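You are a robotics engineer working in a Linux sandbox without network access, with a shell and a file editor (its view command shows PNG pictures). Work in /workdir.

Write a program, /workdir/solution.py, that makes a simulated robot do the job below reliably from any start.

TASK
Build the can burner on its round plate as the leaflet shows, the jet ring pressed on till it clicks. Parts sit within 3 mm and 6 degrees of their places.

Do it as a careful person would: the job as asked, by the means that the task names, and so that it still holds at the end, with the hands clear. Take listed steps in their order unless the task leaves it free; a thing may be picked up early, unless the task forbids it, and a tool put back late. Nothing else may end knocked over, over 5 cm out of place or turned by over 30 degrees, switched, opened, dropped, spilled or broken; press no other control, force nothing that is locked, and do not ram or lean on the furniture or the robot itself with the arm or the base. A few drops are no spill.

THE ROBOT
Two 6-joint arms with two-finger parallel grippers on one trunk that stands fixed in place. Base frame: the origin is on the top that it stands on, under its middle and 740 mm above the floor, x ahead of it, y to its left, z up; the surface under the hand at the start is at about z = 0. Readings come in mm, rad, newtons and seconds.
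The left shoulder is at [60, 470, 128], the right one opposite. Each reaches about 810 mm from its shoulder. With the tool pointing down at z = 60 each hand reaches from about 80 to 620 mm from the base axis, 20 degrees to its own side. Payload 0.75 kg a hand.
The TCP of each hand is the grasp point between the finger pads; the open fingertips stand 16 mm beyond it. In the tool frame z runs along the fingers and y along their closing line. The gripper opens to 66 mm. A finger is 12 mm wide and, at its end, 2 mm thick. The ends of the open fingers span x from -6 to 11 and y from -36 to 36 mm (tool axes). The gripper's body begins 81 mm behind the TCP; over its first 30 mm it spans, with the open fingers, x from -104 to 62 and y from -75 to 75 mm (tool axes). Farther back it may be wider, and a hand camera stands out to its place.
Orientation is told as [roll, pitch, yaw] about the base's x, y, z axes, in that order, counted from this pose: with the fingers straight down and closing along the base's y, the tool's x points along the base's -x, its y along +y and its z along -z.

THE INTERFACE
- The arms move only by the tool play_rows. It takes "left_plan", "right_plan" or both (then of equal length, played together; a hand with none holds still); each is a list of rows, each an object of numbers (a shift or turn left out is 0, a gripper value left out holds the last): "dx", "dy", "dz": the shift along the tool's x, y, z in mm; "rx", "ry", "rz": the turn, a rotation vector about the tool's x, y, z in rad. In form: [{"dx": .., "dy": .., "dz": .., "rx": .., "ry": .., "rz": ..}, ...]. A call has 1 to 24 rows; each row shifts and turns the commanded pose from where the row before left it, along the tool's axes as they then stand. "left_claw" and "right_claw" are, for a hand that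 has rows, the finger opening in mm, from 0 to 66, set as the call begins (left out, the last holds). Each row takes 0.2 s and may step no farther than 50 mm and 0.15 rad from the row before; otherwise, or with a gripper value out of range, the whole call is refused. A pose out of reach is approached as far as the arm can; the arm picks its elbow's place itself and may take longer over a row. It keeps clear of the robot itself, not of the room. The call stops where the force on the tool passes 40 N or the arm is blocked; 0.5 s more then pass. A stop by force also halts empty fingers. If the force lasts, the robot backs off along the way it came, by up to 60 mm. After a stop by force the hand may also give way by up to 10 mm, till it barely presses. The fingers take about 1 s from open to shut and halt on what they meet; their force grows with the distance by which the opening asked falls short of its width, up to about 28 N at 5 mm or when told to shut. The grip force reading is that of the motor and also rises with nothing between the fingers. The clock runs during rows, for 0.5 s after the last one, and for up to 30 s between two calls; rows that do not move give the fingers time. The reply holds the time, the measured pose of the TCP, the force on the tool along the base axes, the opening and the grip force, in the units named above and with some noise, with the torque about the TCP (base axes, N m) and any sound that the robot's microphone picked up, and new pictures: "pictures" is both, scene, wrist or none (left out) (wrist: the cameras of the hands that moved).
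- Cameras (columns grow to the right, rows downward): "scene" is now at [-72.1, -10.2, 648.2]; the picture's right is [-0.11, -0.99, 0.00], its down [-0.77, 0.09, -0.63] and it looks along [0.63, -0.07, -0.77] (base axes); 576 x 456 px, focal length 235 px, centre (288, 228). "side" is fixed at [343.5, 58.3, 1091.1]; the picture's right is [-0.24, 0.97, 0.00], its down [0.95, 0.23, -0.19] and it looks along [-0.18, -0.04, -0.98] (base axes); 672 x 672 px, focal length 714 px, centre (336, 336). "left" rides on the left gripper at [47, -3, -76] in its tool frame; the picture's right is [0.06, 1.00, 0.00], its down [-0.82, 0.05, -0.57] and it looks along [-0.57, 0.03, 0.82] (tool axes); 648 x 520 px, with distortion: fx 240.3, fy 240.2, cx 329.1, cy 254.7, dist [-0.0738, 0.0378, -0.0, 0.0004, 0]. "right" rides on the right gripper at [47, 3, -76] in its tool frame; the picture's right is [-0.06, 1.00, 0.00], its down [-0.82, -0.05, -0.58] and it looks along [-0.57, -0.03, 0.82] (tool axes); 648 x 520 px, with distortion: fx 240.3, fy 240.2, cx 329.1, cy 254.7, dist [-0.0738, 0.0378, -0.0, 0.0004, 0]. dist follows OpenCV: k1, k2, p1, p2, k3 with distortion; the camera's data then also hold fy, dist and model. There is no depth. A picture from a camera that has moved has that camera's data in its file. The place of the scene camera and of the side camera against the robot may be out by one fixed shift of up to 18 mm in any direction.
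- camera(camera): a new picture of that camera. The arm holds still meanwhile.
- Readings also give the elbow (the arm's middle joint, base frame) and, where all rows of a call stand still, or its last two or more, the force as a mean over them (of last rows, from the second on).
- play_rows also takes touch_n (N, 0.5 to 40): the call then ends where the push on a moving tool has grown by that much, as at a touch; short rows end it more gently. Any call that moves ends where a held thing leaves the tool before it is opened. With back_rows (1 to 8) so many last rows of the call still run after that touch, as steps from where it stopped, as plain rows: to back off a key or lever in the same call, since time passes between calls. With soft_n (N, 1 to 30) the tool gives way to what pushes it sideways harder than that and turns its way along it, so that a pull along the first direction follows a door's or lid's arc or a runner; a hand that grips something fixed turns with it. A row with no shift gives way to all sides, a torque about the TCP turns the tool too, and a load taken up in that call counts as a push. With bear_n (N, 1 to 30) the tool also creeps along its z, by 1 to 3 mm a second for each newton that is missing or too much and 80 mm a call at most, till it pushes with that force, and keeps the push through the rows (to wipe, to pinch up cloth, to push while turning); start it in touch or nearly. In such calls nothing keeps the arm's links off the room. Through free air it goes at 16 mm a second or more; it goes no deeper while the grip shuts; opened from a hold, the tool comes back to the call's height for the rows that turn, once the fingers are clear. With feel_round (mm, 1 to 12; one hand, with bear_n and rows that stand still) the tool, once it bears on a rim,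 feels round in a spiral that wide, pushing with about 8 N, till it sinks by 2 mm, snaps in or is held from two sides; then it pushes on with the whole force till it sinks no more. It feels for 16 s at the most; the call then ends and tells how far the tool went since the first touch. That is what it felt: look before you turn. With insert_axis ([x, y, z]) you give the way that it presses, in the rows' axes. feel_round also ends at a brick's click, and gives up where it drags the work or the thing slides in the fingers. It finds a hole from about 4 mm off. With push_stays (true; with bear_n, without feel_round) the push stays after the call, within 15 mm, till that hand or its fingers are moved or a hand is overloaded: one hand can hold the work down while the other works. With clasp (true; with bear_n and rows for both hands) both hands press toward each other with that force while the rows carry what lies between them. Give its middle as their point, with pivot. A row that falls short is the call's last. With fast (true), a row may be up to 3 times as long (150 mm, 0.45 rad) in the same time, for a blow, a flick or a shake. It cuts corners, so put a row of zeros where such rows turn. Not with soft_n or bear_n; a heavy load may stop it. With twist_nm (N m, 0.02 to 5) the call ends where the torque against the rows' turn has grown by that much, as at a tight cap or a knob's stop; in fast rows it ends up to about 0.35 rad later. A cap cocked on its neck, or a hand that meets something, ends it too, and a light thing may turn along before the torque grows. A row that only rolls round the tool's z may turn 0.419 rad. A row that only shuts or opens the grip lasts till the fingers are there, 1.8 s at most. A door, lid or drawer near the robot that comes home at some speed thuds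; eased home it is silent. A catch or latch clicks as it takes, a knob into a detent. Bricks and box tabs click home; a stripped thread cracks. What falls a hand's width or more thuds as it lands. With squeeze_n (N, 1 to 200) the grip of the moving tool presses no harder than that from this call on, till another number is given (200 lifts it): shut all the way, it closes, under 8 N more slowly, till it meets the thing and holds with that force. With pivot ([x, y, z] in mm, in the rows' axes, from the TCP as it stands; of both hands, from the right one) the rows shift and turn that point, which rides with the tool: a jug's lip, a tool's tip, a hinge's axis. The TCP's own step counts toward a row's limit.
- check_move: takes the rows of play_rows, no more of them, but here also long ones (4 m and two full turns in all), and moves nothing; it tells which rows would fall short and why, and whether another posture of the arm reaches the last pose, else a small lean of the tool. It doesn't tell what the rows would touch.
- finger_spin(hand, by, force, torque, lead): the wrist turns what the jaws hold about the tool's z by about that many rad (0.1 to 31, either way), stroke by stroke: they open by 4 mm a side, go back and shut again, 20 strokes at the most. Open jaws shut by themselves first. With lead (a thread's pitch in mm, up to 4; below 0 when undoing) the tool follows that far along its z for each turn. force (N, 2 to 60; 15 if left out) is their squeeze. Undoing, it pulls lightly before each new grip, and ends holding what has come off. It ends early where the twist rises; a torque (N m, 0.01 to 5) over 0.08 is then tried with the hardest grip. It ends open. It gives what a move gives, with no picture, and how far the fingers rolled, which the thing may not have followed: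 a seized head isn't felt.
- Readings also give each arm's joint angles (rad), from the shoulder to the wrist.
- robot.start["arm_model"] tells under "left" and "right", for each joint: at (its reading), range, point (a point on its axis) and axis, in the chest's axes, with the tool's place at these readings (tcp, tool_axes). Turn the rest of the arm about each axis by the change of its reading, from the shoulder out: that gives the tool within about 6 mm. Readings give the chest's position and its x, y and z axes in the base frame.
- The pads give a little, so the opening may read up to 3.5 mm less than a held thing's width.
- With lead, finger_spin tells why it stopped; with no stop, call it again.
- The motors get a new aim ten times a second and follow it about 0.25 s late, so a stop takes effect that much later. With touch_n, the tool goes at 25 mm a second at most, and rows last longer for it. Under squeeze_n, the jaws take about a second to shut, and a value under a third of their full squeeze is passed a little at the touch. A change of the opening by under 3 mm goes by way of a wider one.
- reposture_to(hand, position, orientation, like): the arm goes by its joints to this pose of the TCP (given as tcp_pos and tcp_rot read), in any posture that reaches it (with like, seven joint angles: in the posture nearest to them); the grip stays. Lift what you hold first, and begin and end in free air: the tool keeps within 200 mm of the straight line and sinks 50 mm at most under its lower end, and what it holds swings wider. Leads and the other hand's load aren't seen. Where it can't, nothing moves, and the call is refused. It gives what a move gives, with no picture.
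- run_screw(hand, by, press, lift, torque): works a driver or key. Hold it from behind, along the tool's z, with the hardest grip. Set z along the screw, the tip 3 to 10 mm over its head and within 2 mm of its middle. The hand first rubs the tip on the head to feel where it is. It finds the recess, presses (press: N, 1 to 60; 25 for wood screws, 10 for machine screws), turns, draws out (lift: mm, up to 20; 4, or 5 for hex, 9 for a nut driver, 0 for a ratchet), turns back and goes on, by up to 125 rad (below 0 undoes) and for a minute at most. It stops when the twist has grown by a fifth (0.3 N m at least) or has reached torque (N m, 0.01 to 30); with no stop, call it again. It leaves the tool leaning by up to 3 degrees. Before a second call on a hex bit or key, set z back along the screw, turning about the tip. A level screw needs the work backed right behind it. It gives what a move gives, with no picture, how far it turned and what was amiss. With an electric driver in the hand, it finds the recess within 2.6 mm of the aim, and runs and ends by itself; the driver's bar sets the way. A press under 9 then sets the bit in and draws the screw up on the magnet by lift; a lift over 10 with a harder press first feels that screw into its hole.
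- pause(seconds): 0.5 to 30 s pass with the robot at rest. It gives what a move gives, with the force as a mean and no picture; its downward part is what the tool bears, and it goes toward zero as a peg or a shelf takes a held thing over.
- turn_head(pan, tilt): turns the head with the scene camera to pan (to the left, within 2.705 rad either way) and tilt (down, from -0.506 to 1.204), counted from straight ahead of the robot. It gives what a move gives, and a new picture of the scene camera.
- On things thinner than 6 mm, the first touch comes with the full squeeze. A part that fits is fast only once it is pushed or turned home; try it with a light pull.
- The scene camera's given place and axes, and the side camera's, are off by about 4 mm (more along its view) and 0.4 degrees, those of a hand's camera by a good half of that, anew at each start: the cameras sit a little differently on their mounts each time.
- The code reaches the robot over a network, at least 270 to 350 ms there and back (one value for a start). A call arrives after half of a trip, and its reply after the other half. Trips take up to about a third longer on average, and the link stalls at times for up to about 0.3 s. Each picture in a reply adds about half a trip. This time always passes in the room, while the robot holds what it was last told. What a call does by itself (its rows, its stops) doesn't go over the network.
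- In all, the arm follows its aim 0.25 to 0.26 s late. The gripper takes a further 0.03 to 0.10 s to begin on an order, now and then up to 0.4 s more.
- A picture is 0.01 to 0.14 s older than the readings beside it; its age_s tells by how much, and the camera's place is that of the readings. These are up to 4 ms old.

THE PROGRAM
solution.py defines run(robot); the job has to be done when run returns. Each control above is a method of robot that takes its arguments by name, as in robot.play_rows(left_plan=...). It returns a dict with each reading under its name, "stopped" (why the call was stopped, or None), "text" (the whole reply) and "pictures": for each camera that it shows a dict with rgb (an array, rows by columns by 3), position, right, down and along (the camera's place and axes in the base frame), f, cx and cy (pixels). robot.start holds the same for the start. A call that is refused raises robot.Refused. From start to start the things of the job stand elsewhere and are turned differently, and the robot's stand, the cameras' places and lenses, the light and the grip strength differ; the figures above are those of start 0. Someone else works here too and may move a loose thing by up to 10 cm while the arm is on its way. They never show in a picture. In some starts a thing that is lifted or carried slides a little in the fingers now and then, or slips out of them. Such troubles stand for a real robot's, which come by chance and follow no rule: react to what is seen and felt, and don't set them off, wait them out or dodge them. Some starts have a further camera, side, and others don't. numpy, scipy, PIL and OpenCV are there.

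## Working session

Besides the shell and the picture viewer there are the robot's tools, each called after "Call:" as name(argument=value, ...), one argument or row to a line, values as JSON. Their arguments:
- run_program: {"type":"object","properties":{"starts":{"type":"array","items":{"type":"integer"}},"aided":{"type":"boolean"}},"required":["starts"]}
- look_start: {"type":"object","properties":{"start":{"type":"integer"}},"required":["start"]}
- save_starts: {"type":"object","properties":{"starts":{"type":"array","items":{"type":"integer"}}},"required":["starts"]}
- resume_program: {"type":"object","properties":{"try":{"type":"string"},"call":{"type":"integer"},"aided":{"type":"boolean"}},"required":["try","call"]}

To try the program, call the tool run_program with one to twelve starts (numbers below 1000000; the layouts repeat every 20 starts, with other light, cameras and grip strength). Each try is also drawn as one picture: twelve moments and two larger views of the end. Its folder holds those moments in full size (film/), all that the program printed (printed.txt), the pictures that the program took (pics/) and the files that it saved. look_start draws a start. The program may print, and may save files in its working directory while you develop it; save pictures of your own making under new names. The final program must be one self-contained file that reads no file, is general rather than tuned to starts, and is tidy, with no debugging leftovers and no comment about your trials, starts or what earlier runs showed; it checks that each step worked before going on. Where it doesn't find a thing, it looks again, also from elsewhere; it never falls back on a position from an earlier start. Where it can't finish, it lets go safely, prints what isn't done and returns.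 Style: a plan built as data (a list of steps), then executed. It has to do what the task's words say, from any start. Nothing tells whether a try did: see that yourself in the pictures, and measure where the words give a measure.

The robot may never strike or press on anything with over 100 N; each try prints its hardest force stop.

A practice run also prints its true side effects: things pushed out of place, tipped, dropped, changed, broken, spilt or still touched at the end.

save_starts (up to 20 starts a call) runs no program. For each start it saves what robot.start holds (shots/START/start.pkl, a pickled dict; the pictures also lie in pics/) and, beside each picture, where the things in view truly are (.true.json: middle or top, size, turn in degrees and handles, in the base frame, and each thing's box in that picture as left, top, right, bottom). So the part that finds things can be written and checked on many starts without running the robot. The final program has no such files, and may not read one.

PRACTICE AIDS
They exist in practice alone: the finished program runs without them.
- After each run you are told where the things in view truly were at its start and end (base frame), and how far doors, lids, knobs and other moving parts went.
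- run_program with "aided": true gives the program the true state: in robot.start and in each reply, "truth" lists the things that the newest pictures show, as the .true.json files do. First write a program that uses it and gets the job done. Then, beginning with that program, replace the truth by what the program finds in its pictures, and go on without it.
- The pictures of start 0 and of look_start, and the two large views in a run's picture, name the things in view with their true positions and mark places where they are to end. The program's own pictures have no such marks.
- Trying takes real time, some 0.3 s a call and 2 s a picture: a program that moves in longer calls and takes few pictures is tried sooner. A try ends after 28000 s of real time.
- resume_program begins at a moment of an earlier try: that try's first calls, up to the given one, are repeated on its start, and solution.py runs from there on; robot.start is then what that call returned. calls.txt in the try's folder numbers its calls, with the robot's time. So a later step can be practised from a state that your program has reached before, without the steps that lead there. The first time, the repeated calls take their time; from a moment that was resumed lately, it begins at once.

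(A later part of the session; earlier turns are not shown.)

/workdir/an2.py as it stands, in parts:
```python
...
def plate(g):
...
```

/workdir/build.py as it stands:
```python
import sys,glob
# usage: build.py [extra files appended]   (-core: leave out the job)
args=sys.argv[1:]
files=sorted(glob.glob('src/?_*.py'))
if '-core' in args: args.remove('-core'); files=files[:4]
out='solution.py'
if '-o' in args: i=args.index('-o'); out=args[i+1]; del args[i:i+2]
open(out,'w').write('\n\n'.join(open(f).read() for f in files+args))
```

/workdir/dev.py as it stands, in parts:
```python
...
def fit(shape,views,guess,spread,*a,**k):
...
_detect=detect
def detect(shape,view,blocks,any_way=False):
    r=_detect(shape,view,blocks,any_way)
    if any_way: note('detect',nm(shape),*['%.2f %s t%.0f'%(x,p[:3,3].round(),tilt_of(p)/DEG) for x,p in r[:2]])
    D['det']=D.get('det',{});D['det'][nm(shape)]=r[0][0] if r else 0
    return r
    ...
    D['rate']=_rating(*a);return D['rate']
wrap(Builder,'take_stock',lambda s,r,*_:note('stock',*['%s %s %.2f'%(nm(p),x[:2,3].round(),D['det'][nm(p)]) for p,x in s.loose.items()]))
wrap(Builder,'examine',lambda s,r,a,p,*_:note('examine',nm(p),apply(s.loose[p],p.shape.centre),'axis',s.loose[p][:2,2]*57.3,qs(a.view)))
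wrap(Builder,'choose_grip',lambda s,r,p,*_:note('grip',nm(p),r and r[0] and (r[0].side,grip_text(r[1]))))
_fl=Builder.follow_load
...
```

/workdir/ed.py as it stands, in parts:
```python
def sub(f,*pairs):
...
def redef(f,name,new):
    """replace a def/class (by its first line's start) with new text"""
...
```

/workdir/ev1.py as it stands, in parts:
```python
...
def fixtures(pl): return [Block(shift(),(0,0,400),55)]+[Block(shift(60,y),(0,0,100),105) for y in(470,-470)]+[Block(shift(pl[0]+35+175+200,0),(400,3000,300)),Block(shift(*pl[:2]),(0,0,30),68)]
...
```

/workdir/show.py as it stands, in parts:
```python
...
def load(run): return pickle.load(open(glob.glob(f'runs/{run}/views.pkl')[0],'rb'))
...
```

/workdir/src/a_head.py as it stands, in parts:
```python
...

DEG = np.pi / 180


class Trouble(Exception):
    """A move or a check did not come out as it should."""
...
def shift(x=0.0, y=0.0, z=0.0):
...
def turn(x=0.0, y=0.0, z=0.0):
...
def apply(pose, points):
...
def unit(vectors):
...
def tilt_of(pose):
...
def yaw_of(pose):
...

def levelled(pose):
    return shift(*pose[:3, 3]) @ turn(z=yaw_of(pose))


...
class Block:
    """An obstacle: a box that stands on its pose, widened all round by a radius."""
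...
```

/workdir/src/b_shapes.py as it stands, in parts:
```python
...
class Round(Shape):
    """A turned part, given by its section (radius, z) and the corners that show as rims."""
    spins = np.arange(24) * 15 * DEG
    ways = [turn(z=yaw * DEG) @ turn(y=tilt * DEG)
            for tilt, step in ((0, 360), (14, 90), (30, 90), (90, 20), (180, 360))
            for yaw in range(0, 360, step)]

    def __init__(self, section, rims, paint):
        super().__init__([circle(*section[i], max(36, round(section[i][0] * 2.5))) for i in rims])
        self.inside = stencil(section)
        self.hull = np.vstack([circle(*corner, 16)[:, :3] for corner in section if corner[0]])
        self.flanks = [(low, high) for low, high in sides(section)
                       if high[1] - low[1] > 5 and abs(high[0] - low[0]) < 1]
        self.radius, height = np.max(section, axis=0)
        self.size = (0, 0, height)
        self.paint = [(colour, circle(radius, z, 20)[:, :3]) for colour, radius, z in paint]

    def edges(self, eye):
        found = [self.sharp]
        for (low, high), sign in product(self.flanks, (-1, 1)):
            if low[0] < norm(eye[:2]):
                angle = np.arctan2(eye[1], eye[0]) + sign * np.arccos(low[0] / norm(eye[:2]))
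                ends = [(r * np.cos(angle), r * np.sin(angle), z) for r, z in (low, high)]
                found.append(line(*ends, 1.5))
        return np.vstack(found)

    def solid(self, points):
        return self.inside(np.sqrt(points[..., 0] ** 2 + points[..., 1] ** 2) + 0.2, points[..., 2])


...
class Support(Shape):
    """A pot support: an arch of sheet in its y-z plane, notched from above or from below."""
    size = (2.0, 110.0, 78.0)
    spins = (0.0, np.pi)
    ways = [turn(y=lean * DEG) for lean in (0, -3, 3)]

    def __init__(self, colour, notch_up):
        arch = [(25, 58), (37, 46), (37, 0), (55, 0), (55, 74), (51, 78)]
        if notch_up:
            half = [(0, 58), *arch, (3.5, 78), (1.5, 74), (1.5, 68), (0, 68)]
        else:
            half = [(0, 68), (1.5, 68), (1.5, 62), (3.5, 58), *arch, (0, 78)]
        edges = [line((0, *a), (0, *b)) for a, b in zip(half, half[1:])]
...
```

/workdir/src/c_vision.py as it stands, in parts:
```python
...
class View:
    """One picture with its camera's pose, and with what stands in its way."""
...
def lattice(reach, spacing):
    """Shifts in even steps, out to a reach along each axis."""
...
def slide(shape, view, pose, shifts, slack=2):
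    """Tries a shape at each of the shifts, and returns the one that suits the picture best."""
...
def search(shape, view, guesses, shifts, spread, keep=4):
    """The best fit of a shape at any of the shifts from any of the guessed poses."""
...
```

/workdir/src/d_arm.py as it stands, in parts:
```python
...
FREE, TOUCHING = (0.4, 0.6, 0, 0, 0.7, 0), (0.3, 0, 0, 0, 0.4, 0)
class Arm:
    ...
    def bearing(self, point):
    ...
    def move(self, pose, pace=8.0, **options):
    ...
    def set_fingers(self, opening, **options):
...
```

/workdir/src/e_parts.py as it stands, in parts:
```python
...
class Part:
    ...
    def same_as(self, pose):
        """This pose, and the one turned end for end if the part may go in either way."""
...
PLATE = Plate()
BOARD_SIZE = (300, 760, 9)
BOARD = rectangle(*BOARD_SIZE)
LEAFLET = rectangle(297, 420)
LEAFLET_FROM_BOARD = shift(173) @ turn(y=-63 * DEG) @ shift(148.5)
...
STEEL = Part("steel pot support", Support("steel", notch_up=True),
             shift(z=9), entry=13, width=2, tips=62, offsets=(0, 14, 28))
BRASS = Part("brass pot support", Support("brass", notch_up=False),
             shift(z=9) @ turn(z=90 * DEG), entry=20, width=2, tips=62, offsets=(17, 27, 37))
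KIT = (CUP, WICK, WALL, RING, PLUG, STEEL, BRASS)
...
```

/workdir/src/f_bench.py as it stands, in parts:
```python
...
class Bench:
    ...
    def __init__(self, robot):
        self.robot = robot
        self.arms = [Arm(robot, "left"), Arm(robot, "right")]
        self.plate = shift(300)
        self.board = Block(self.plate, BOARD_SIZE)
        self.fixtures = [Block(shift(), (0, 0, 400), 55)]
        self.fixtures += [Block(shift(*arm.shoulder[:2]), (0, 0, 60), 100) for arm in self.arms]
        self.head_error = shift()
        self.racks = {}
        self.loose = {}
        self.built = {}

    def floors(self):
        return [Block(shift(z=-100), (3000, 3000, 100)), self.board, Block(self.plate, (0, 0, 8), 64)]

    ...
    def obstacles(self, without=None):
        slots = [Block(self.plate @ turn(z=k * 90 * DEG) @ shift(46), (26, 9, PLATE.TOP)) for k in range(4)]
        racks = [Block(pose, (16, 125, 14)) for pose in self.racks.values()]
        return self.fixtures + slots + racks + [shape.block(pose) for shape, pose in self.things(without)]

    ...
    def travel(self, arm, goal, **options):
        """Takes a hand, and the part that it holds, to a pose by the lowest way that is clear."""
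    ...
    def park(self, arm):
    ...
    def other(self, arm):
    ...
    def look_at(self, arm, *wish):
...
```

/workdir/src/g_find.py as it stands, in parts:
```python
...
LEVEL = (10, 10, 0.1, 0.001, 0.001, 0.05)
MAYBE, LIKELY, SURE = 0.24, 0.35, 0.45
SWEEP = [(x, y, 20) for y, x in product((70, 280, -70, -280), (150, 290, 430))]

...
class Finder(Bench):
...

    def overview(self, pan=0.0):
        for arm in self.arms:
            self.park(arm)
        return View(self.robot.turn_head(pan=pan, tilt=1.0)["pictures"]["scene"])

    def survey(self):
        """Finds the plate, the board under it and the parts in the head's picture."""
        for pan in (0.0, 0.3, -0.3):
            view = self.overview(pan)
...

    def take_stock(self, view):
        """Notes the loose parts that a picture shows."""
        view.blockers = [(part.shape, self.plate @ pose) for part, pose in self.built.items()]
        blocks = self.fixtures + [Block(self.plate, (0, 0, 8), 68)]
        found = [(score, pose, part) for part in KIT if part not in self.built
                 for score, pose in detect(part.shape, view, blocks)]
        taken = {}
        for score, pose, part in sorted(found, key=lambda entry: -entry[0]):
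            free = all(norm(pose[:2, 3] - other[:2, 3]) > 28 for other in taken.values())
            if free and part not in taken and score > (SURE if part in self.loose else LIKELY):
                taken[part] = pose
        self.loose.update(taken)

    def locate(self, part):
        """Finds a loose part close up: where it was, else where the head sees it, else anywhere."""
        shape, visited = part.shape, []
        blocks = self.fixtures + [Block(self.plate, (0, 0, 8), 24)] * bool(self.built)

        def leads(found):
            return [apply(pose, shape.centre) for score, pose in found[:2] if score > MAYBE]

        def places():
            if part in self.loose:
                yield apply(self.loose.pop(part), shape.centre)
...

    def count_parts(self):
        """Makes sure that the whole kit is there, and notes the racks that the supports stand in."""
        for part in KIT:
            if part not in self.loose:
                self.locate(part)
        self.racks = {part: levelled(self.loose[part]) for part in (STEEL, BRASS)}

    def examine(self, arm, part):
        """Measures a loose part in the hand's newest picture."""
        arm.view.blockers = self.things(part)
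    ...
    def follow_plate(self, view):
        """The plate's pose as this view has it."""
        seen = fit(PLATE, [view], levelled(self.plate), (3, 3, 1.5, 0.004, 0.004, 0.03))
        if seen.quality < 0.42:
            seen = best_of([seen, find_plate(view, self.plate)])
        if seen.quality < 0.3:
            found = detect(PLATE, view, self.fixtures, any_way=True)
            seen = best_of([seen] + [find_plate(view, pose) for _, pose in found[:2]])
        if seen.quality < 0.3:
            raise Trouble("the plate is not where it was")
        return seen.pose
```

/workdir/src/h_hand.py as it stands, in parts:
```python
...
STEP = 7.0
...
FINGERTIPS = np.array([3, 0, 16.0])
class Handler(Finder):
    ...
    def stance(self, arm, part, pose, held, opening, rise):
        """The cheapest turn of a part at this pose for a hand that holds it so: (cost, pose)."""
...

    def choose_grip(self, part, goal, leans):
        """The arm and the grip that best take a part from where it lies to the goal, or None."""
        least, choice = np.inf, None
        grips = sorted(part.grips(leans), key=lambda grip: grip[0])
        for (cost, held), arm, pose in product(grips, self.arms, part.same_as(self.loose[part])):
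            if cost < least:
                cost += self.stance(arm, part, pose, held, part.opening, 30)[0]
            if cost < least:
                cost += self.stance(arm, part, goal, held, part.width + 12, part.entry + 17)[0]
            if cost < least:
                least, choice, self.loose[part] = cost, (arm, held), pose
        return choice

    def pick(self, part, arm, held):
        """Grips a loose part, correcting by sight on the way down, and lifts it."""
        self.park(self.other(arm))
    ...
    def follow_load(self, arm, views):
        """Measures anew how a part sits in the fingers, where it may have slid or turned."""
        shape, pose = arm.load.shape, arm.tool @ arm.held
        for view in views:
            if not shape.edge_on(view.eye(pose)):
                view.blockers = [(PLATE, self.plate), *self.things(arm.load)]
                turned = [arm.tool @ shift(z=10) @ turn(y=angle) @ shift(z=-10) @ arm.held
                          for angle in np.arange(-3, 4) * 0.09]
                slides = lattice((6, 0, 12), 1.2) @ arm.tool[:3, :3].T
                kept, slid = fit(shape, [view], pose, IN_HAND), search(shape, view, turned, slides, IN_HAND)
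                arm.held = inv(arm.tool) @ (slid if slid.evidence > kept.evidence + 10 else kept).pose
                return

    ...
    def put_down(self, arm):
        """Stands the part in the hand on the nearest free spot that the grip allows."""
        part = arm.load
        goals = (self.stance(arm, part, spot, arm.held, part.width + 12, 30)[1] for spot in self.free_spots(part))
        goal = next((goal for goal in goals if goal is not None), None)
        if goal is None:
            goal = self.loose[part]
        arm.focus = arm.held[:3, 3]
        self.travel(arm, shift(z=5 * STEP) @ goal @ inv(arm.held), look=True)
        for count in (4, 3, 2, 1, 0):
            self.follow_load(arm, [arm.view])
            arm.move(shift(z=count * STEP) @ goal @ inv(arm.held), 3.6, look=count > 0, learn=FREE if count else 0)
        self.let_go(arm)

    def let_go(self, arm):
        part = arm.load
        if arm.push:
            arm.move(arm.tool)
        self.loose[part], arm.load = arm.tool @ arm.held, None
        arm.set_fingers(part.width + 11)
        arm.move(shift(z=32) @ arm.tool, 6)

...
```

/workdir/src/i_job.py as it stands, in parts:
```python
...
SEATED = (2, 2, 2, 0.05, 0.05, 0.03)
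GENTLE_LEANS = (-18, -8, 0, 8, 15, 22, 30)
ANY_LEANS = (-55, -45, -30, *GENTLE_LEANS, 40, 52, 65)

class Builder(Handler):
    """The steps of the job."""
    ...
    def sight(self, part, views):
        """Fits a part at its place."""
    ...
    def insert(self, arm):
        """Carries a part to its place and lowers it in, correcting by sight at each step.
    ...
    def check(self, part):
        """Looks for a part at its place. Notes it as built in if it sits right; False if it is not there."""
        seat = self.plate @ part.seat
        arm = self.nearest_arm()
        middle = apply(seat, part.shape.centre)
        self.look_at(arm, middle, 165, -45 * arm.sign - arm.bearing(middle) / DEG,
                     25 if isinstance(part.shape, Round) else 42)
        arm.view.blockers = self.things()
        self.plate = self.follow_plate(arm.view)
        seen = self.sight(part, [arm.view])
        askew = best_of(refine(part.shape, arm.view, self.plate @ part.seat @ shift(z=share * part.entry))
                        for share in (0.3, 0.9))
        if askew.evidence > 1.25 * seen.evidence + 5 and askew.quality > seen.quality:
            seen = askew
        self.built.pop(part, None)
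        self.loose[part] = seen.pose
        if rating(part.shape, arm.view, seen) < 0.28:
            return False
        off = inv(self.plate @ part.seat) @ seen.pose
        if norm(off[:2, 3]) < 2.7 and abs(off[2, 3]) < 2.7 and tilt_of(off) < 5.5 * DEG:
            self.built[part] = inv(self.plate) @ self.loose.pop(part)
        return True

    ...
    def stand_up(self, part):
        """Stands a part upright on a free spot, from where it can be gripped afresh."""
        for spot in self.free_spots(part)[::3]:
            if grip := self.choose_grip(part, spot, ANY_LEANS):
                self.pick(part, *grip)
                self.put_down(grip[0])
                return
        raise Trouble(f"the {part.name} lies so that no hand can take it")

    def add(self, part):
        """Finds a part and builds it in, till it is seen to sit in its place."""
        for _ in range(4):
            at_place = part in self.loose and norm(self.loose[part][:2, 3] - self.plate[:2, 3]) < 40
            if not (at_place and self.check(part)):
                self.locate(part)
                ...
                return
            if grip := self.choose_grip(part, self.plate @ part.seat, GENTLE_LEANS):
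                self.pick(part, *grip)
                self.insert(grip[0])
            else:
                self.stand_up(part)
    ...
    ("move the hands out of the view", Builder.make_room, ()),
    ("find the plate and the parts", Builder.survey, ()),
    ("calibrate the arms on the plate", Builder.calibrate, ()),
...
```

```bash
cd /workdir && cat > e2.py <<'E'
from ed import *
sub('f','''        self.fixtures = [Block(shift(), (0, 0, 400), 55)]
        self.fixtures += [Block(shift(*arm.shoulder[:2]), (0, 0, 60), 100) for arm in self.arms]
''','''        self.leaflet = Block(shift(700), (440, 3000, 300))
''','''    def floors(self):''','''    def fixtures(self):
        feet = [Block(shift(*arm.shoulder[:2]), (0, 0, 60), 100) for arm in self.arms]
        return [Block(shift(), (0, 0, 400), 55), *feet, self.leaflet]

    def floors(self):''','return self.fixtures + slots','return self.fixtures() + slots')
redef('g','overview','''
    def overview(self, pan=0.0):
        for arm in self.arms:
            self.park(arm)
        view = View(self.robot.turn_head(pan=pan, tilt=1.0)["pictures"]["scene"])
        view.pose = self.head_error @ view.pose
        return view
''')
redef('g','survey','''
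    def find_work(self):
        """Finds the plate, and all that stands round it, with the head's camera."""
        for pan in (0.0, 0.3, -0.3):
            view = self.overview(pan)
            found = detect(PLATE, view, self.fixtures(), any_way=True)
            if found and found[0][0] > LIKELY:
                level = shift(*found[0][1][:2, 3], BOARD_SIZE[2]) @ turn(z=yaw_of(found[0][1]))
                self.plate = fit(PLATE, [view], level, LEVEL).pose
                return self.survey(view)
        raise Trouble("the plate is not in sight")

    def survey(self, view):
        """Notes the board under the plate, the leaflet behind it, the parts and the supports' racks."""
        board = search(BOARD, view, [shift(*self.plate[:2, 3])], lattice((120, 120, 0), 4), LEVEL).pose
        self.board = Block(board, BOARD_SIZE)
        sheet = slide(LEAFLET, view, board @ LEAFLET_FROM_BOARD, lattice((12, 120, 0), 4)).pose
        self.leaflet = Block(sheet @ shift(z=-200), (310, 470, 206))
        self.take_stock(view)
''')
redef('g','take_stock','''
    def take_stock(self, view):
        """Notes the loose parts that stand upright in a picture. Returns their ratings."""
        view.blockers = [(part.shape, self.plate @ pose) for part, pose in self.built.items()]
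        blocks = self.fixtures() + [Block(self.plate, (0, 0, 8), 68)]
        found = [(score, pose, part) for part in KIT if part not in self.built
                 for score, pose in detect(part.shape, view, blocks)]
        ratings = {}
        for score, pose, part in sorted(found, key=lambda entry: -entry[0]):
            free = all(apart(pose, self.loose[other]) > 28 for other in ratings)
            near = part not in self.loose or apart(pose, self.loose[part]) < 35
            if free and part not in ratings and score > (LIKELY if near else SURE):
                ratings[part], self.loose[part] = score, pose
        return ratings

    def leads(self, part, view, hints=()):
        """Where a picture may show a part, however it lies: pairs of a rating and a pose, best first."""
        others = [(score, self.loose[other]) for other, score in self.take_stock(view).items()
                  if other is not part]
        blocks = self.fixtures() + [Block(self.plate, (0, 0, 8), 24)] * bool(self.built)
        return [(score, pose) for score, pose in detect(part.shape, view, blocks, True, hints)
                if score > max([MAYBE] + [rival for rival, place in others if apart(pose, place) < 28])]
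''')
redef('g','locate','''
    def places_for(self, part):
        """Where to look for a part: where it was, else where the head may see it, else everywhere."""
        if part in self.loose:
            yield apply(self.loose.pop(part), part.shape.centre)
        for _, pose in self.leads(part, self.overview())[:2]:
            yield apply(pose, part.shape.centre)
        yield from np.array(SWEEP)

    def locate(self, part):
        """Finds a loose part with a hand's camera. A doubtful place gets a second look from elsewhere."""
        visited = []
        for place in self.places_for(part):
            for _ in range(3):
                visits = sum(norm(place - other) < 30 for other in visited)
                if visits > 1:
                    break
                visited.append(place)
                arm = self.arms[int(place[1] < 0)]
                self.park(self.other(arm))
                self.look_at(arm, place, 200 - 30 * visits, 45 * arm.sign * visits - arm.bearing(place) / DEG / 2,
                             part.shape.best_lean + 10 * visits)
                found = self.leads(part, arm.view, [place])
                if not found:
                    break
                score, pose = found[0]
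                place = apply(pose, part.shape.centre)
                if score > LIKELY and norm(place - visited[-1]) < 70:
                    self.loose[part] = pose
                    return
        raise Trouble(f"the {part.name} is not to be found")
''')
redef('g','count_parts','''
    def count_parts(self):
        """Makes sure that the whole kit is there, and notes the racks that the supports stand in."""
        self.survey(self.overview())
        for part in KIT:
            if part not in self.loose:
                self.locate(part)
        self.racks = {part: levelled(self.loose[part]) for part in (STEEL, BRASS)}
''')
sub('g','detect(PLATE, view, self.fixtures, any_way','detect(PLATE, view, self.fixtures(), any_way',
'product((70, 280, -70, -280), (150, 290, 430))','product((-280, -80, 80, 280), (470, 310, 150))',
', the parts and the supports\' racks."""',' and the parts."""')
sub('a','''def levelled(pose):''','''def apart(pose, other):
    return norm(pose[:2, 3] - other[:2, 3])


def levelled(pose):''')
sub('b','''    spins = np.arange(24) * 15 * DEG
''','''    best_lean = 12
    spins = np.arange(24) * 15 * DEG
''','''    spins = (0.0, np.pi)
''','''    best_lean = 24
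    spins = (0.0, np.pi)
''')
redef('h','choose_grip','''
    def choose_grip(self, part, goal, leans):
        """The arm and the grip that best take a part from where it lies to the goal, or None."""
        least, choice = np.inf, None
        grips = sorted(part.grips(leans), key=lambda grip: grip[0])
        for (cost, held), arm, pose in product(grips, self.arms, part.same_as(self.loose[part])):
            if cost < least:
                taking, pose = self.stance(arm, part, pose, held, part.opening, 30)
                cost += taking
            if cost < least:
                cost += self.stance(arm, part, goal, held, part.width + 12, part.entry + 17)[0]
            if cost < least:
                least, choice, self.loose[part] = cost, (arm, held), pose
        return choice
''')
redef('h','pick','''
    def approach(self, part, arm, held):
        """Lowers the open fingers round a part, correcting by sight. False if it lies otherwise than it seemed."""
        self.park(self.other(arm))
        arm.focus, planned = FINGERTIPS, self.loose[part]
        top = part.shape.size[2] - part.tips

        def station(height):
            grasp = self.loose[part] @ inv(held)
            return shift(*unit(UP - grasp[2, 1] * grasp[:3, 1]) * height) @ grasp

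        for aside, height in [(100, top + 55)] * isinstance(part.shape, Support) + [(0, top + 35)]:
            self.travel(arm, station(height) @ shift(y=aside), opening=part.opening, look=True)
            self.examine(arm, part)
        if apart(planned, self.loose[part]) > 9 or tilt_of(inv(planned) @ self.loose[part]) > 9 * DEG:
            return False
        for count in np.arange(np.ceil(top / STEP + 1), -1, -1):
            arm.move(station(count * STEP), 3.6, look=True, learn=FREE)
            self.examine(arm, part)
        return True

    def pick(self, part, goal, leans):
        """Grips a loose part so that it can go to the goal, and lifts it. Returns the arm, or None."""
        for _ in range(3):
            grip = self.choose_grip(part, goal, leans)
            if grip is None:
                return None
            if self.approach(part, *grip):
                self.lift(part, grip[0])
                return grip[0]
        raise Trouble(f"the {part.name} cannot be made out")

    def lift(self, part, arm):
        arm.held = inv(arm.tool) @ self.loose[part]
        arm.held[1, 3] = 0
        arm.set_fingers(0, look=True)
        if not part.least_width < arm.opening < part.width + 5:
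            arm.set_fingers(part.opening)
            raise Trouble(f"the fingers missed the {part.name}")
        arm.load = part
        self.follow_load(arm, [arm.view])
        if part in self.racks and apart(self.racks[part], self.loose[part]) < 20:
            self.racks[part] = levelled(self.loose[part])
        arm.move(shift(z=30) @ arm.tool, 5, look=True)
        self.follow_load(arm, [arm.view])
''')
sub('h','''                arm.held = inv(arm.tool) @ (slid if slid.evidence > kept.evidence + 10 else kept).pose
''','''                moved = slid.evidence > kept.evidence + 10 and slid.quality > kept.quality
                arm.held = inv(arm.tool) @ (slid if moved else kept).pose
''','''for count in (4, 3, 2, 1, 0):
            self.follow_load(arm, [arm.view])
            arm.move(shift(z=count * STEP) @ goal @ inv(arm.held), 3.6, look=count > 0, learn=FREE if count else 0)
''','''for height in np.arange(4, -1, -1) * STEP - 2.5:
            self.follow_load(arm, [arm.view])
            arm.move(shift(z=height) @ goal @ inv(arm.held), 3.6, look=True, learn=FREE if height > 0 else 0)
''','shift(z=5 * STEP)','shift(z=32)')
sub('a','''DEG = np.pi / 180
''','''DEG = np.pi / 180
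UP = np.array([0, 0, 1.0])
''')
sub('i','''GENTLE_LEANS = (-18, -8, 0, 8, 15, 22, 30)
ANY_LEANS = (-55, -45, -30, *GENTLE_LEANS''','''GENTLE_LEANS = (0, 8, 15, 22, 30)
ANY_LEANS = (-55, -45, -30, -18, -8, *GENTLE_LEANS''',
'''            if grip := self.choose_grip(part, spot, ANY_LEANS):
                self.pick(part, *grip)
                self.put_down(grip[0])
                return
''','''            if arm := self.pick(part, spot, ANY_LEANS):
                return self.put_down(arm)
''','''            if grip := self.choose_grip(part, self.plate @ part.seat, GENTLE_LEANS):
                self.pick(part, *grip)
                self.insert(grip[0])
''','''            if arm := self.pick(part, self.plate @ part.seat, GENTLE_LEANS):
                self.insert(arm)
''','''/ DEG,
                     25 if isinstance(part.shape, Round) else 42)''','''/ DEG, 27)''',
'norm(self.loose[part][:2, 3] - self.plate[:2, 3]) < 40','apart(self.loose[part], self.plate) < 40')
sub('i','''    ("find the plate and the parts", Builder.survey, ()),''','''    ("find the plate and the parts", Builder.find_work, ()),''')
sub('dev.py','''def detect(shape,view,blocks,any_way=False):
    r=_detect(shape,view,blocks,any_way)''','''def detect(shape,view,blocks,any_way=False,hints=()):
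    r=_detect(shape,view,blocks,any_way,hints)''')
E
python3 e2.py && python3 build.py dev.py && python3 -c "import solution"
```

```text
(no output)
```

Call:
run_program(
  starts=[20,27,28,33,34,35,36,37],
)

```text
start 20: the program ran to its end; ended at 556 s after 184 calls; force stops 0; side effects: none; picture: runs/018_start20/film.png
truly, at the start (base frame, mm): blue fuel cup middle [452.0, -77.0, 18.0], turned 64.0 degrees; black felt wick middle [207.0, 198.0, 22.0], turned -5.0 degrees; copper inner wall middle [271.0, 321.0, 26.0], turned -178.0 degrees; brass filler plug middle [510.0, -305.0, 11.0], turned -63.0 degrees; steel pot support middle [355.0, -220.0, 48.0], turned -90.0 degrees; brass pot support middle [430.0, -220.0, 48.0], turned -90.0 degrees; red jet ring middle [177.0, -158.0, 21.0], turned -20.0 degrees; steel priming plate middle [309.0, -20.0, 20.0], turned -90.0 degrees; can burner board middle [344.0, -20.0, 12.0], turned -90.0 degrees; can burner leaflet middle [617.0, 45.0, 133.0], turned -90.0 degrees
truly, at the end (base frame, mm): blue fuel cup middle [309.0, -20.0, 26.0], turned 153.0 degrees; black felt wick middle [309.0, -20.0, 33.0], turned 9.0 degrees; copper inner wall middle [309.0, -20.0, 37.0], turned -147.0 degrees; brass filler plug middle [309.0, -20.0, 60.0], turned -136.0 degrees; steel pot support middle [309.0, -20.0, 56.0], turned -90.0 degrees; brass pot support middle [309.0, -20.0, 56.0], turned 180.0 degrees; red jet ring middle [309.0, -20.0, 42.0], turned -95.0 degrees; steel priming plate middle [309.0, -20.0, 20.0], turned -90.0 degrees; can burner board middle [344.0, -20.0, 12.0], turned -90.0 degrees; teal pack towel middle [165.0, -762.0, 21.0], its own corners [[261.0,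 -681.0, 1.0], [236.0, -755.0, 1.0], [125.0, -864.0, 18.0], [182.0, -691.0, 7.0]], 22% lying open; blue bandana middle [470.0, -768.0, 25.0], its own corners [[526.0, -728.0, 38.0], [613.0, -743.0, 8.0], [357.0, -746.0, 91.0], [341.0, -805.0, 0.0]], 21% lying open
The can burner is built.

start 27: the program ran to its end; ended at 1082 s after 332 calls; force stops 0; side effects: none; picture: runs/018_start27/film.png
truly, at the start (base frame, mm): blue fuel cup middle [265.0, 358.0, 18.0], turned -178.0 degrees; black felt wick middle [332.0, 318.0, 22.0], turned -171.0 degrees; copper inner wall middle [127.0, 54.0, 21.0], turned -27.0 degrees; brass filler plug middle [243.0, -182.0, 19.0], turned -56.0 degrees; steel pot support middle [305.0, -120.0, 48.0], turned -90.0 degrees; brass pot support middle [380.0, -120.0, 48.0], turned -90.0 degrees; red jet ring middle [327.0, -220.0, 24.0], turned -167.0 degrees; steel priming plate middle [259.0, 80.0, 20.0], turned -90.0 degrees; can burner board middle [294.0, 80.0, 12.0], turned -90.0 degrees; can burner leaflet middle [554.0, 80.0, 133.0], turned -90.0 degrees
truly, at the end (base frame, mm): blue fuel cup middle [259.0, 79.0, 26.0], turned 138.0 degrees; black felt wick middle [259.0, 79.0, 33.0], turned 176.0 degrees; copper inner wall middle [259.0, 79.0, 37.0], turned 159.0 degrees; brass filler plug middle [259.0, 80.0, 60.0], turned -23.0 degrees; steel pot support middle [259.0, 80.0, 56.0], turned -90.0 degrees; brass pot support middle [259.0, 80.0, 56.0], turned -180.0 degrees; red jet ring middle [259.0, 79.0, 42.0], turned 151.0 degrees; blue bandana middle [420.0, -668.0, 25.0], its own corners [[476.0, -628.0, 38.0], [563.0, -643.0, 8.0], [307.0, -646.0, 91.0], [291.0, -705.0, 0.0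]], 21% lying open; steel priming plate middle [259.0, 80.0, 20.0], turned -90.0 degrees; can burner board middle [294.0, 80.0, 12.0], turned -90.0 degrees; teal pack towel middle [115.0, -662.0, 21.0], its own corners [[211.0, -581.0, 1.0], [186.0, -655.0, 1.0], [75.0, -764.0, 18.0], [132.0, -591.0, 7.0]], 22% lying open; can burner leaflet middle [554.0, 80.0, 133.0], turned -90.0 degrees
Trouble: the copper inner wall cannot be made out.
Trouble: the copper inner wall cannot be made out.
Trouble: the copper inner wall cannot be made out.
Trouble: the copper inner wall cannot be made out.
Trouble: the copper inner wall cannot be made out.
Trouble: the steel pot support slipped out of the fingers.
Trouble: the right arm stopped: stopped in row 1 (right hand): the held thing left the tool; the commanded pose is now the measured one.
The can burner is built.

start 28: the program ran to its end; ended at 550 s after 190 calls; force stops 0; side effects: none; picture: runs/018_start28/film.png
truly, at the start (base frame, mm): blue fuel cup middle [311.0, 296.0, 18.0], turned -39.0 degrees; black felt wick middle [391.0, 276.0, 22.0], turned -171.0 degrees; copper inner wall middle [379.0, 175.0, 26.0], turned 159.0 degrees; brass filler plug middle [257.0, -180.0, 19.0], turned -21.0 degrees; steel pot support middle [305.0, -120.0, 48.0], turned -90.0 degrees; brass pot support middle [380.0, -120.0, 48.0], turned -90.0 degrees; red jet ring middle [125.0, 116.0, 20.0], turned -137.0 degrees; blue bandana middle [420.0, -668.0, 25.0], its own corners [[476.0, -628.0, 38.0], [563.0, -643.0, 8.0], [307.0, -646.0, 91.0], [291.0, -705.0, 0.0]], 21% lying open; teal pack towel middle [115.0, -662.0, 21.0], its own corners [[211.0, -581.0, 1.0], [186.0, -655.0, 1.0], [75.0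, -764.0, 18.0], [132.0, -591.0, 7.0]], 22% lying open; can burner leaflet middle [554.0, 80.0, 133.0], turned -90.0 degrees; steel priming plate middle [259.0, 80.0, 20.0], turned -90.0 degrees; can burner board middle [294.0, 80.0, 12.0], turned -90.0 degrees
truly, at the end (base frame, mm): blue fuel cup middle [259.0, 80.0, 26.0], turned -54.0 degrees; black felt wick middle [258.0, 81.0, 33.0], turned 159.0 degrees; copper inner wall middle [259.0, 81.0, 37.0], turned 127.0 degrees; brass filler plug middle [259.0, 81.0, 60.0], turned 8.0 degrees; steel pot support middle [259.0, 80.0, 56.0], turned -90.0 degrees; brass pot support middle [258.0, 80.0, 56.0], turned 180.0 degrees; red jet ring middle [259.0, 80.0, 42.0], turned -63.0 degrees; blue bandana middle [420.0, -668.0, 25.0], its own corners [[476.0, -628.0, 38.0], [563.0, -643.0, 8.0], [307.0, -646.0, 91.0], [291.0, -705.0, 0.0]], 21% lying open; steel priming plate middle [259.0, 80.0, 20.0], turned -90.0 degrees; teal pack towel middle [115.0, -662.0, 21.0], its own corners [[211.0, -581.0, 1.0], [186.0, -655.0, 1.0], [75.0, -764.0, 18.0], [132.0, -591.0, 7.0]], 22% lying open; can burner board middle [294.0, 80.0, 12.0], turned -90.0 degrees; can burner leaflet middle [554.0, 80.0, 133.0], turned -90.0 degrees
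The can burner is built.

start 33: the program ran to its end; ended at 596 s after 199 calls; force stops 0; side effects: none; picture: runs/018_start33/film.png
truly, at the start (base frame, mm): blue fuel cup middle [355.0, 177.0, 18.0], turned 118.0 degrees; black felt wick middle [108.0, 94.0, 22.0], turned -66.0 degrees; copper inner wall middle [255.0, 98.0, 26.0], turned -106.0 degrees; brass filler plug middle [353.0, -71.0, 19.0], turned -115.0 degrees; steel pot support middle [255.0, -220.0, 48.0], turned -90.0 degrees; brass pot support middle [330.0, -220.0, 48.0], turned -90.0 degrees; red jet ring middle [115.0, -278.0, 24.0], turned 8.0 degrees; can burner leaflet middle [514.0, 17.0, 133.0], turned -89.0 degrees; can burner board middle [244.0, -20.0, 12.0], turned -90.0 degrees; steel priming plate middle [209.0, -20.0, 20.0], turned -90.0 degrees
truly, at the end (base frame, mm): blue fuel cup middle [209.0, -20.0, 26.0], turned 72.0 degrees; black felt wick middle [210.0, -20.0, 33.0], turned 22.0 degrees; copper inner wall middle [210.0, -19.0, 37.0], turned -136.0 degrees; brass filler plug middle [210.0, -20.0, 60.0], turned -114.0 degrees; steel pot support middle [209.0, -20.0, 56.0], turned -90.0 degrees; brass pot support middle [209.0, -20.0, 56.0], turned 180.0 degrees; red jet ring middle [209.0, -20.0, 42.0], turned 4.0 degrees; blue bandana middle [370.0, -768.0, 25.0], its own corners [[426.0, -728.0, 38.0], [514.0, -743.0, 8.0], [257.0, -746.0, 91.0], [241.0, -805.0, 0.0]], 21% lying open; can burner board middle [244.0, -20.0, 12.0], turned -90.0 degrees; steel priming plate middle [209.0, -20.0, 20.0], turned -90.0 degrees; can burner leaflet middle [514.0, 17.0, 133.0], turned -89.0 degrees
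Trouble: the brass filler plug is not where it was.
The can burner is built.

start 34: the program ran to its end; ended at 587 s after 191 calls; force stops 0; side effects: none; picture: runs/018_start34/film.png
truly, at the start (base frame, mm): blue fuel cup middle [137.0, -107.0, 9.0], turned -168.0 degrees; black felt wick middle [455.0, 175.0, 22.0], turned 50.0 degrees; copper inner wall middle [425.0, 14.0, 26.0], turned -83.0 degrees; brass filler plug middle [186.0, 94.0, 16.0], turned 57.0 degrees; steel pot support middle [355.0, -120.0, 48.0], turned -90.0 degrees; brass pot support middle [430.0, -120.0, 48.0], turned -90.0 degrees; red jet ring middle [202.0, -238.0, 24.0], turned -133.0 degrees; steel priming plate middle [309.0, 80.0, 20.0], turned -90.0 degrees; can burner board middle [344.0, 80.0, 12.0], turned -90.0 degrees; can burner leaflet middle [611.0, 111.0, 133.0], turned -92.0 degrees
truly, at the end (base frame, mm): blue fuel cup middle [309.0, 81.0, 26.0], turned -177.0 degrees; black felt wick middle [309.0, 81.0, 33.0], turned 5.0 degrees; copper inner wall middle [309.0, 81.0, 37.0], turned -71.0 degrees; brass filler plug middle [186.0, 94.0, 16.0], turned 57.0 degrees; steel pot support middle [355.0, -120.0, 48.0], turned -90.0 degrees; brass pot support middle [430.0, -120.0, 48.0], turned -90.0 degrees; red jet ring middle [309.0, 81.0, 43.0], turned -146.0 degrees; teal pack towel middle [165.0, -662.0, 21.0], its own corners [[262.0, -581.0, 1.0], [236.0, -655.0, 1.0], [125.0, -764.0, 18.0], [182.0, -591.0, 7.0]], 22% lying open; blue bandana middle [470.0, -668.0, 25.0], its own corners [[526.0, -628.0, 38.0], [614.0, -643.0, 8.0], [357.0, -646.0, 91.0], [341.0, -705.0, 0.0]], 21% lying open; steel priming plate middle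 [309.0, 80.0, 20.0], turned -90.0 degrees; can burner board middle [344.0, 80.0, 12.0], turned -90.0 degrees; can burner leaflet middle [611.0, 111.0, 133.0], turned -92.0 degrees
Trouble: the red jet ring has not clicked into place.
Trouble: the red jet ring has not clicked into place.
Trouble: the red jet ring has not clicked into place.
Trouble: the red jet ring has not clicked into place.
Trouble: the red jet ring has not clicked into place.
Trouble: the red jet ring has not clicked into place.
Not done: press the jet ring on till it clicks; put the filler plug in; slot the steel pot support in; slot the brass pot support in across it; take the hands clear.

start 35: the program ran to its end; ended at 498 s after 169 calls; force stops 0; side effects: canb jets is still touched; picture: runs/018_start35/film.png
truly, at the start (base frame, mm): blue fuel cup middle [341.0, -11.0, 18.0], turned 140.0 degrees; black felt wick middle [162.0, 273.0, 22.0], turned -144.0 degrees; copper inner wall middle [284.0, 235.0, 26.0], turned -52.0 degrees; brass filler plug middle [125.0, -260.0, 19.0], turned -56.0 degrees; steel pot support middle [255.0, -220.0, 48.0], turned -90.0 degrees; brass pot support middle [330.0, -220.0, 48.0], turned -90.0 degrees; red jet ring middle [74.0, -107.0, 20.0], turned 22.0 degrees; can burner leaflet middle [517.0, -39.0, 133.0], turned -91.0 degrees; can burner board middle [244.0, -20.0, 12.0], turned -90.0 degrees; steel priming plate middle [209.0, -20.0, 20.0], turned -90.0 degrees
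truly, at the end (base frame, mm): blue fuel cup middle [182.0, -41.0, 34.0], turned 141.0 degrees; black felt wick middle [273.0, 67.0, 32.0], turned -67.0 degrees; copper inner wall middle [273.0, 67.0, 31.0], turned 114.0 degrees; brass filler plug middle [125.0, -260.0, 19.0], turned -56.0 degrees; steel pot support middle [256.0, -220.0, 48.0], turned -90.0 degrees; brass pot support middle [331.0, -220.0, 48.0], turned -90.0 degrees; red jet ring middle [226.0, 80.0, 48.0], turned -84.0 degrees; steel priming plate middle [209.0, -20.0, 20.0], turned -90.0 degrees; can burner board middle [244.0, -20.0, 12.0], turned -90.0 degrees; can burner leaflet middle [517.0, -39.0, 133.0], turned -91.0 degrees
Trouble: the black felt wick is not where it was.
Trouble: the red jet ring does not go in.
Trouble: the right arm stopped: short of its aim.
Trouble: the right arm stopped: short of its aim.
Trouble: the right arm stopped: short of its aim.
Trouble: the right arm stopped: short of its aim.
Trouble: the right arm stopped: short of its aim.
Trouble: the right arm stopped: short of its aim.
Trouble: the right arm stopped: short of its aim.
Trouble: the right arm stopped: short of its aim.
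Trouble: the right arm stopped: short of its aim.
Trouble: the right arm stopped: short of its aim.
Trouble: the right arm stopped: short of its aim.
Not done: set the jet ring on the cup; press the jet ring on till it clicks; put the filler plug in; slot the steel pot support in; slot the brass pot support in across it; take the hands clear.

start 36: the program ran to its end; ended at 675 s after 214 calls; force stops 0; side effects: none; picture: runs/018_start36/film.png
truly, at the start (base frame, mm): blue fuel cup middle [421.0, 47.0, 18.0], turned -69.0 degrees; black felt wick middle [241.0, 354.0, 22.0], turned 16.0 degrees; copper inner wall middle [181.0, 50.0, 22.0], turned 28.0 degrees; brass filler plug middle [298.0, -208.0, 19.0], turned -158.0 degrees; steel pot support middle [355.0, -120.0, 48.0], turned -90.0 degrees; brass pot support middle [430.0, -120.0, 48.0], turned -90.0 degrees; red jet ring middle [203.0, -202.0, 24.0], turned 74.0 degrees; steel priming plate middle [309.0, 80.0, 20.0], turned -90.0 degrees; can burner board middle [344.0, 80.0, 12.0], turned -90.0 degrees; can burner leaflet middle [617.0, -1.0, 133.0], turned -91.0 degrees
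truly, at the end (base frame, mm): blue fuel cup middle [309.0, 81.0, 26.0], turned -75.0 degrees; black felt wick middle [310.0, 81.0, 33.0], turned 89.0 degrees; copper inner wall middle [309.0, 80.0, 37.0], turned 143.0 degrees; brass filler plug middle [309.0, 81.0, 60.0], turned -145.0 degrees; steel pot support middle [309.0, 80.0, 56.0], turned -90.0 degrees; brass pot support middle [309.0, 81.0, 56.0], turned -180.0 degrees; red jet ring middle [309.0, 81.0, 42.0], turned 58.0 degrees; teal pack towel middle [165.0, -662.0, 21.0], its own corners [[262.0, -581.0, 1.0], [236.0, -655.0, 1.0], [125.0, -764.0, 18.0], [182.0, -591.0, 7.0]], 22% lying open; blue bandana middle [470.0, -668.0, 25.0], its own corners [[526.0, -628.0, 38.0], [614.0, -643.0, 8.0], [357.0, -646.0, 91.0], [341.0, -705.0, 0.0]], 21% lying open; steel priming plate middle [309.0, 80.0, 20.0], turned -90.0 degrees; can burner board middle [344.0, 80.0, 12.0], turned -90.0 degrees
The can burner is built.

start 37: the program ran to its end; ended at 599 s after 212 calls; force stops 0; side effects: none; picture: runs/018_start37/film.png
truly, at the start (base frame, mm): blue fuel cup middle [162.0, -156.0, 9.0], turned -81.0 degrees; black felt wick middle [413.0, 154.0, 22.0], turned -155.0 degrees; copper inner wall middle [206.0, 230.0, 26.0], turned -106.0 degrees; brass filler plug middle [287.0, -142.0, 19.0], turned -171.0 degrees; steel pot support middle [355.0, -220.0, 48.0], turned -90.0 degrees; brass pot support middle [430.0, -220.0, 48.0], turned -90.0 degrees; red jet ring middle [173.0, 18.0, 20.0], turned 37.0 degrees; steel priming plate middle [309.0, -20.0, 20.0], turned -90.0 degrees; can burner board middle [344.0, -20.0, 12.0], turned -90.0 degrees; can burner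 leaflet middle [610.0, -14.0, 133.0], turned -89.0 degrees
truly, at the end (base frame, mm): blue fuel cup middle [309.0, -20.0, 26.0], turned -92.0 degrees; black felt wick middle [309.0, -20.0, 33.0], turned -153.0 degrees; copper inner wall middle [309.0, -20.0, 37.0], turned -93.0 degrees; brass filler plug middle [309.0, -20.0, 60.0], turned -124.0 degrees; steel pot support middle [309.0, -20.0, 56.0], turned -90.0 degrees; brass pot support middle [310.0, -19.0, 56.0], turned 180.0 degrees; red jet ring middle [309.0, -20.0, 42.0], turned -99.0 degrees; steel priming plate middle [309.0, -20.0, 20.0], turned -90.0 degrees; can burner board middle [344.0, -20.0, 12.0], turned -90.0 degrees; teal pack towel middle [165.0, -762.0, 21.0], its own corners [[262.0, -681.0, 1.0], [236.0, -755.0, 1.0], [125.0, -864.0, 18.0], [182.0, -691.0, 7.0]], 22% lying open; blue bandana middle [470.0, -768.0, 25.0], its own corners [[526.0, -728.0, 38.0], [614.0, -743.0, 8.0], [357.0, -746.0, 91.0], [341.0, -805.0, 0.0]], 21% lying open
Trouble: the right arm stopped: stopped in row 8 (right hand): the held thing left the tool; the commanded pose is now the measured one.
The can burner is built.
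```

```bash
cd /workdir && python3 lg.py 018_start34 85 140 'ring|!!|TROU' | grep -v stock | cut -c1-170; python3 - <<'E'
import pickle,numpy as np
np.set_printoptions(precision=1,suppress=True,linewidth=200)
A=pickle.load(open('runs/018_start34/arm.pkl','rb'))
for a in A:
    if 'press' in a['ctx'] and a['n']<130: print(a['n'],a['side'],a['push'],a['F'],a['tool'][:3,3])
E
```

```text
85 held ring w 53.9 d [0 1.1 0 1.7 0 0] rel [0.1 -1.4 36.9] [-0.9 0.1] F -4.1 plate 0.71/320 ring 0.81/167
86 held ring w 53.9 d [0 0.1 -0.1 0.1 0 0] rel [-2.0 -1.2 29.9] [0.2 1.3] F -4.7 plate 0.69/309 ring 0.82/167
87 held ring w 53.9 d [0 0 0 0 0 0] rel [0.9 0.7 26.1] [0.1 0.5] F 4.2 plate 0.66/286 ring 0.83/167
88 held ring w 53.9 d [0 0 0 0 0 0] rel [0.4 -0.4 16.8] [0.2 0.7] F 2.4 plate 0.65/286 ring 0.82/167
89 held ring w 53.9 d [0 0 0 0 0 0] rel [0.4 -0.1 10.7] [0.2 0.6] F 2.7 plate 0.65/287 ring 0.82/167
90 held ring w 53.9 d [0 0 0 0 0 0] rel [0.2 -0.1 5.4] [0.1 0.5] F 2.2 plate 0.62/297 ring 0.79/167
91 held ring w 53.9 d [0 -0.1 0 -0.1 0 0] rel [0.2 0.2 3.0] [0.1 0.4] F 3.1 plate 0.62/301 ring 0.81/167
94 sight ring [0.5 0.6 1.1 -0.1 0 0] 0.82
94 check ring True [0.5 0.6 1.1 -0.1 0 0] rate 0.72
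109 sight ring [0.5 0.6 1.1 0 0.1 0] 0.81
109 check ring True [0.5 0.6 1.1 0 0.1 0] rate 0.70
109 TROUBLE in press the red jet ring has not clicked into place
125 sight ring [0.4 0.6 1.2 0 0.1 0] 0.81
125 check ring True [0.4 0.6 1.2 0 0.1 0] rate 0.71
125 TROUBLE in press the red jet ring has not clicked into place
95 right 0.0 [-10.1, -22.4, -4.9] [300.3  49.1 104.4]
96 right 0.0 [-3.7, -8.6, 0.2] [301.6  51.2  99.3]
97 right 0.0 [-8.1, -19.8, -3.3] [302.6  53.5  89.3]
98 right 0.0 [-5.1, -12.2, 0.6] [303.8  56.3  84.4]
99 right 0.0 [-2.9, -7.2, 0.7] [304.1  57.5  74.2]
100 right 3.0 [1.1, 4.1, 3.7] [304.1  57.5  69.9]
101 right 6.0 [-10.2, -22.7, -2.3] [303.9  55.6  62.2]
102 right 9.0 [-2.1, -6.0, 1.5] [303.6  54.8  57.1]
103 right 12.0 [-8.4, -17.5, -0.3] [302.8  54.1  51.2]
104 right 15.0 [-7.4, -16.6, 0.7] [302.7  53.8  47.2]
105 right 18.0 [5.6, 15.3, 13.4] [302.5  53.6  47.1]
106 right 21.0 [5.5, 14.2, 17.0] [302.5  53.7  47.1]
107 right 0.0 [10.6, 23.0, -1.0] [303.8  55.9  57.7]
108 right 0.0 [11.5, 27.1, 1.0] [300.8  50.1  87.9]
109 right 0.0 [6.7, 19.3, 0.2] [293.8  58.5 116.7]
111 right 0.0 [-4.9, -10.6, -0.3] [300.3  49.4 100.3]
112 right 0.0 [-7.1, -16.1, -3.6] [301.4  51.9  91.7]
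113 right 0.0 [-3.4, -6.1, 0.9] [302.4  53.7  89.9]
114 right 0.0 [-4.6, -10.0, 1.0] [303.1  55.3  84.1]
115 right 0.0 [-2.7, -6.2, 1.8] [304.1  57.4  75.1]
116 right 3.0 [2.3, 6.3, 5.2] [304.5  57.9  70.6]
117 right 6.0 [1.8, 4.0, 1.8] [303.7  56.1  61.5]
118 right 9.0 [-2.4, -3.5, 3.0] [304.1  56.6  60. ]
119 right 12.0 [4.4, 8.3, 4.0] [303.3  54.6  51.3]
120 right 15.0 [-0.8, -1.4, 3.4] [302.7  54.1  47.1]
121 right 18.0 [1.4, 2.3, 9.6] [302.7  54.   46.9]
122 right 21.0 [-8.2, -18.0, 8.2] [302.7  54.2  46.9]
123 right 0.0 [6.7, 14.1, -3.2] [303.3  55.8  55.5]
124 right 0.0 [9.8, 19.5, -1.2] [300.6  49.6  86.5]
125 right 0.0 [6.4, 19.5, 1.0] [292.8  58.4 118.3]
127 right 0.0 [-9.6, -22.1, -4.0] [300.   49.1 101.1]
128 right 0.0 [-0.7, -1.1, 3.6] [301.3  51.5  96.6]
129 right 0.0 [-4.1, -9.4, 1.6] [302.7  54.1  90.3]
```

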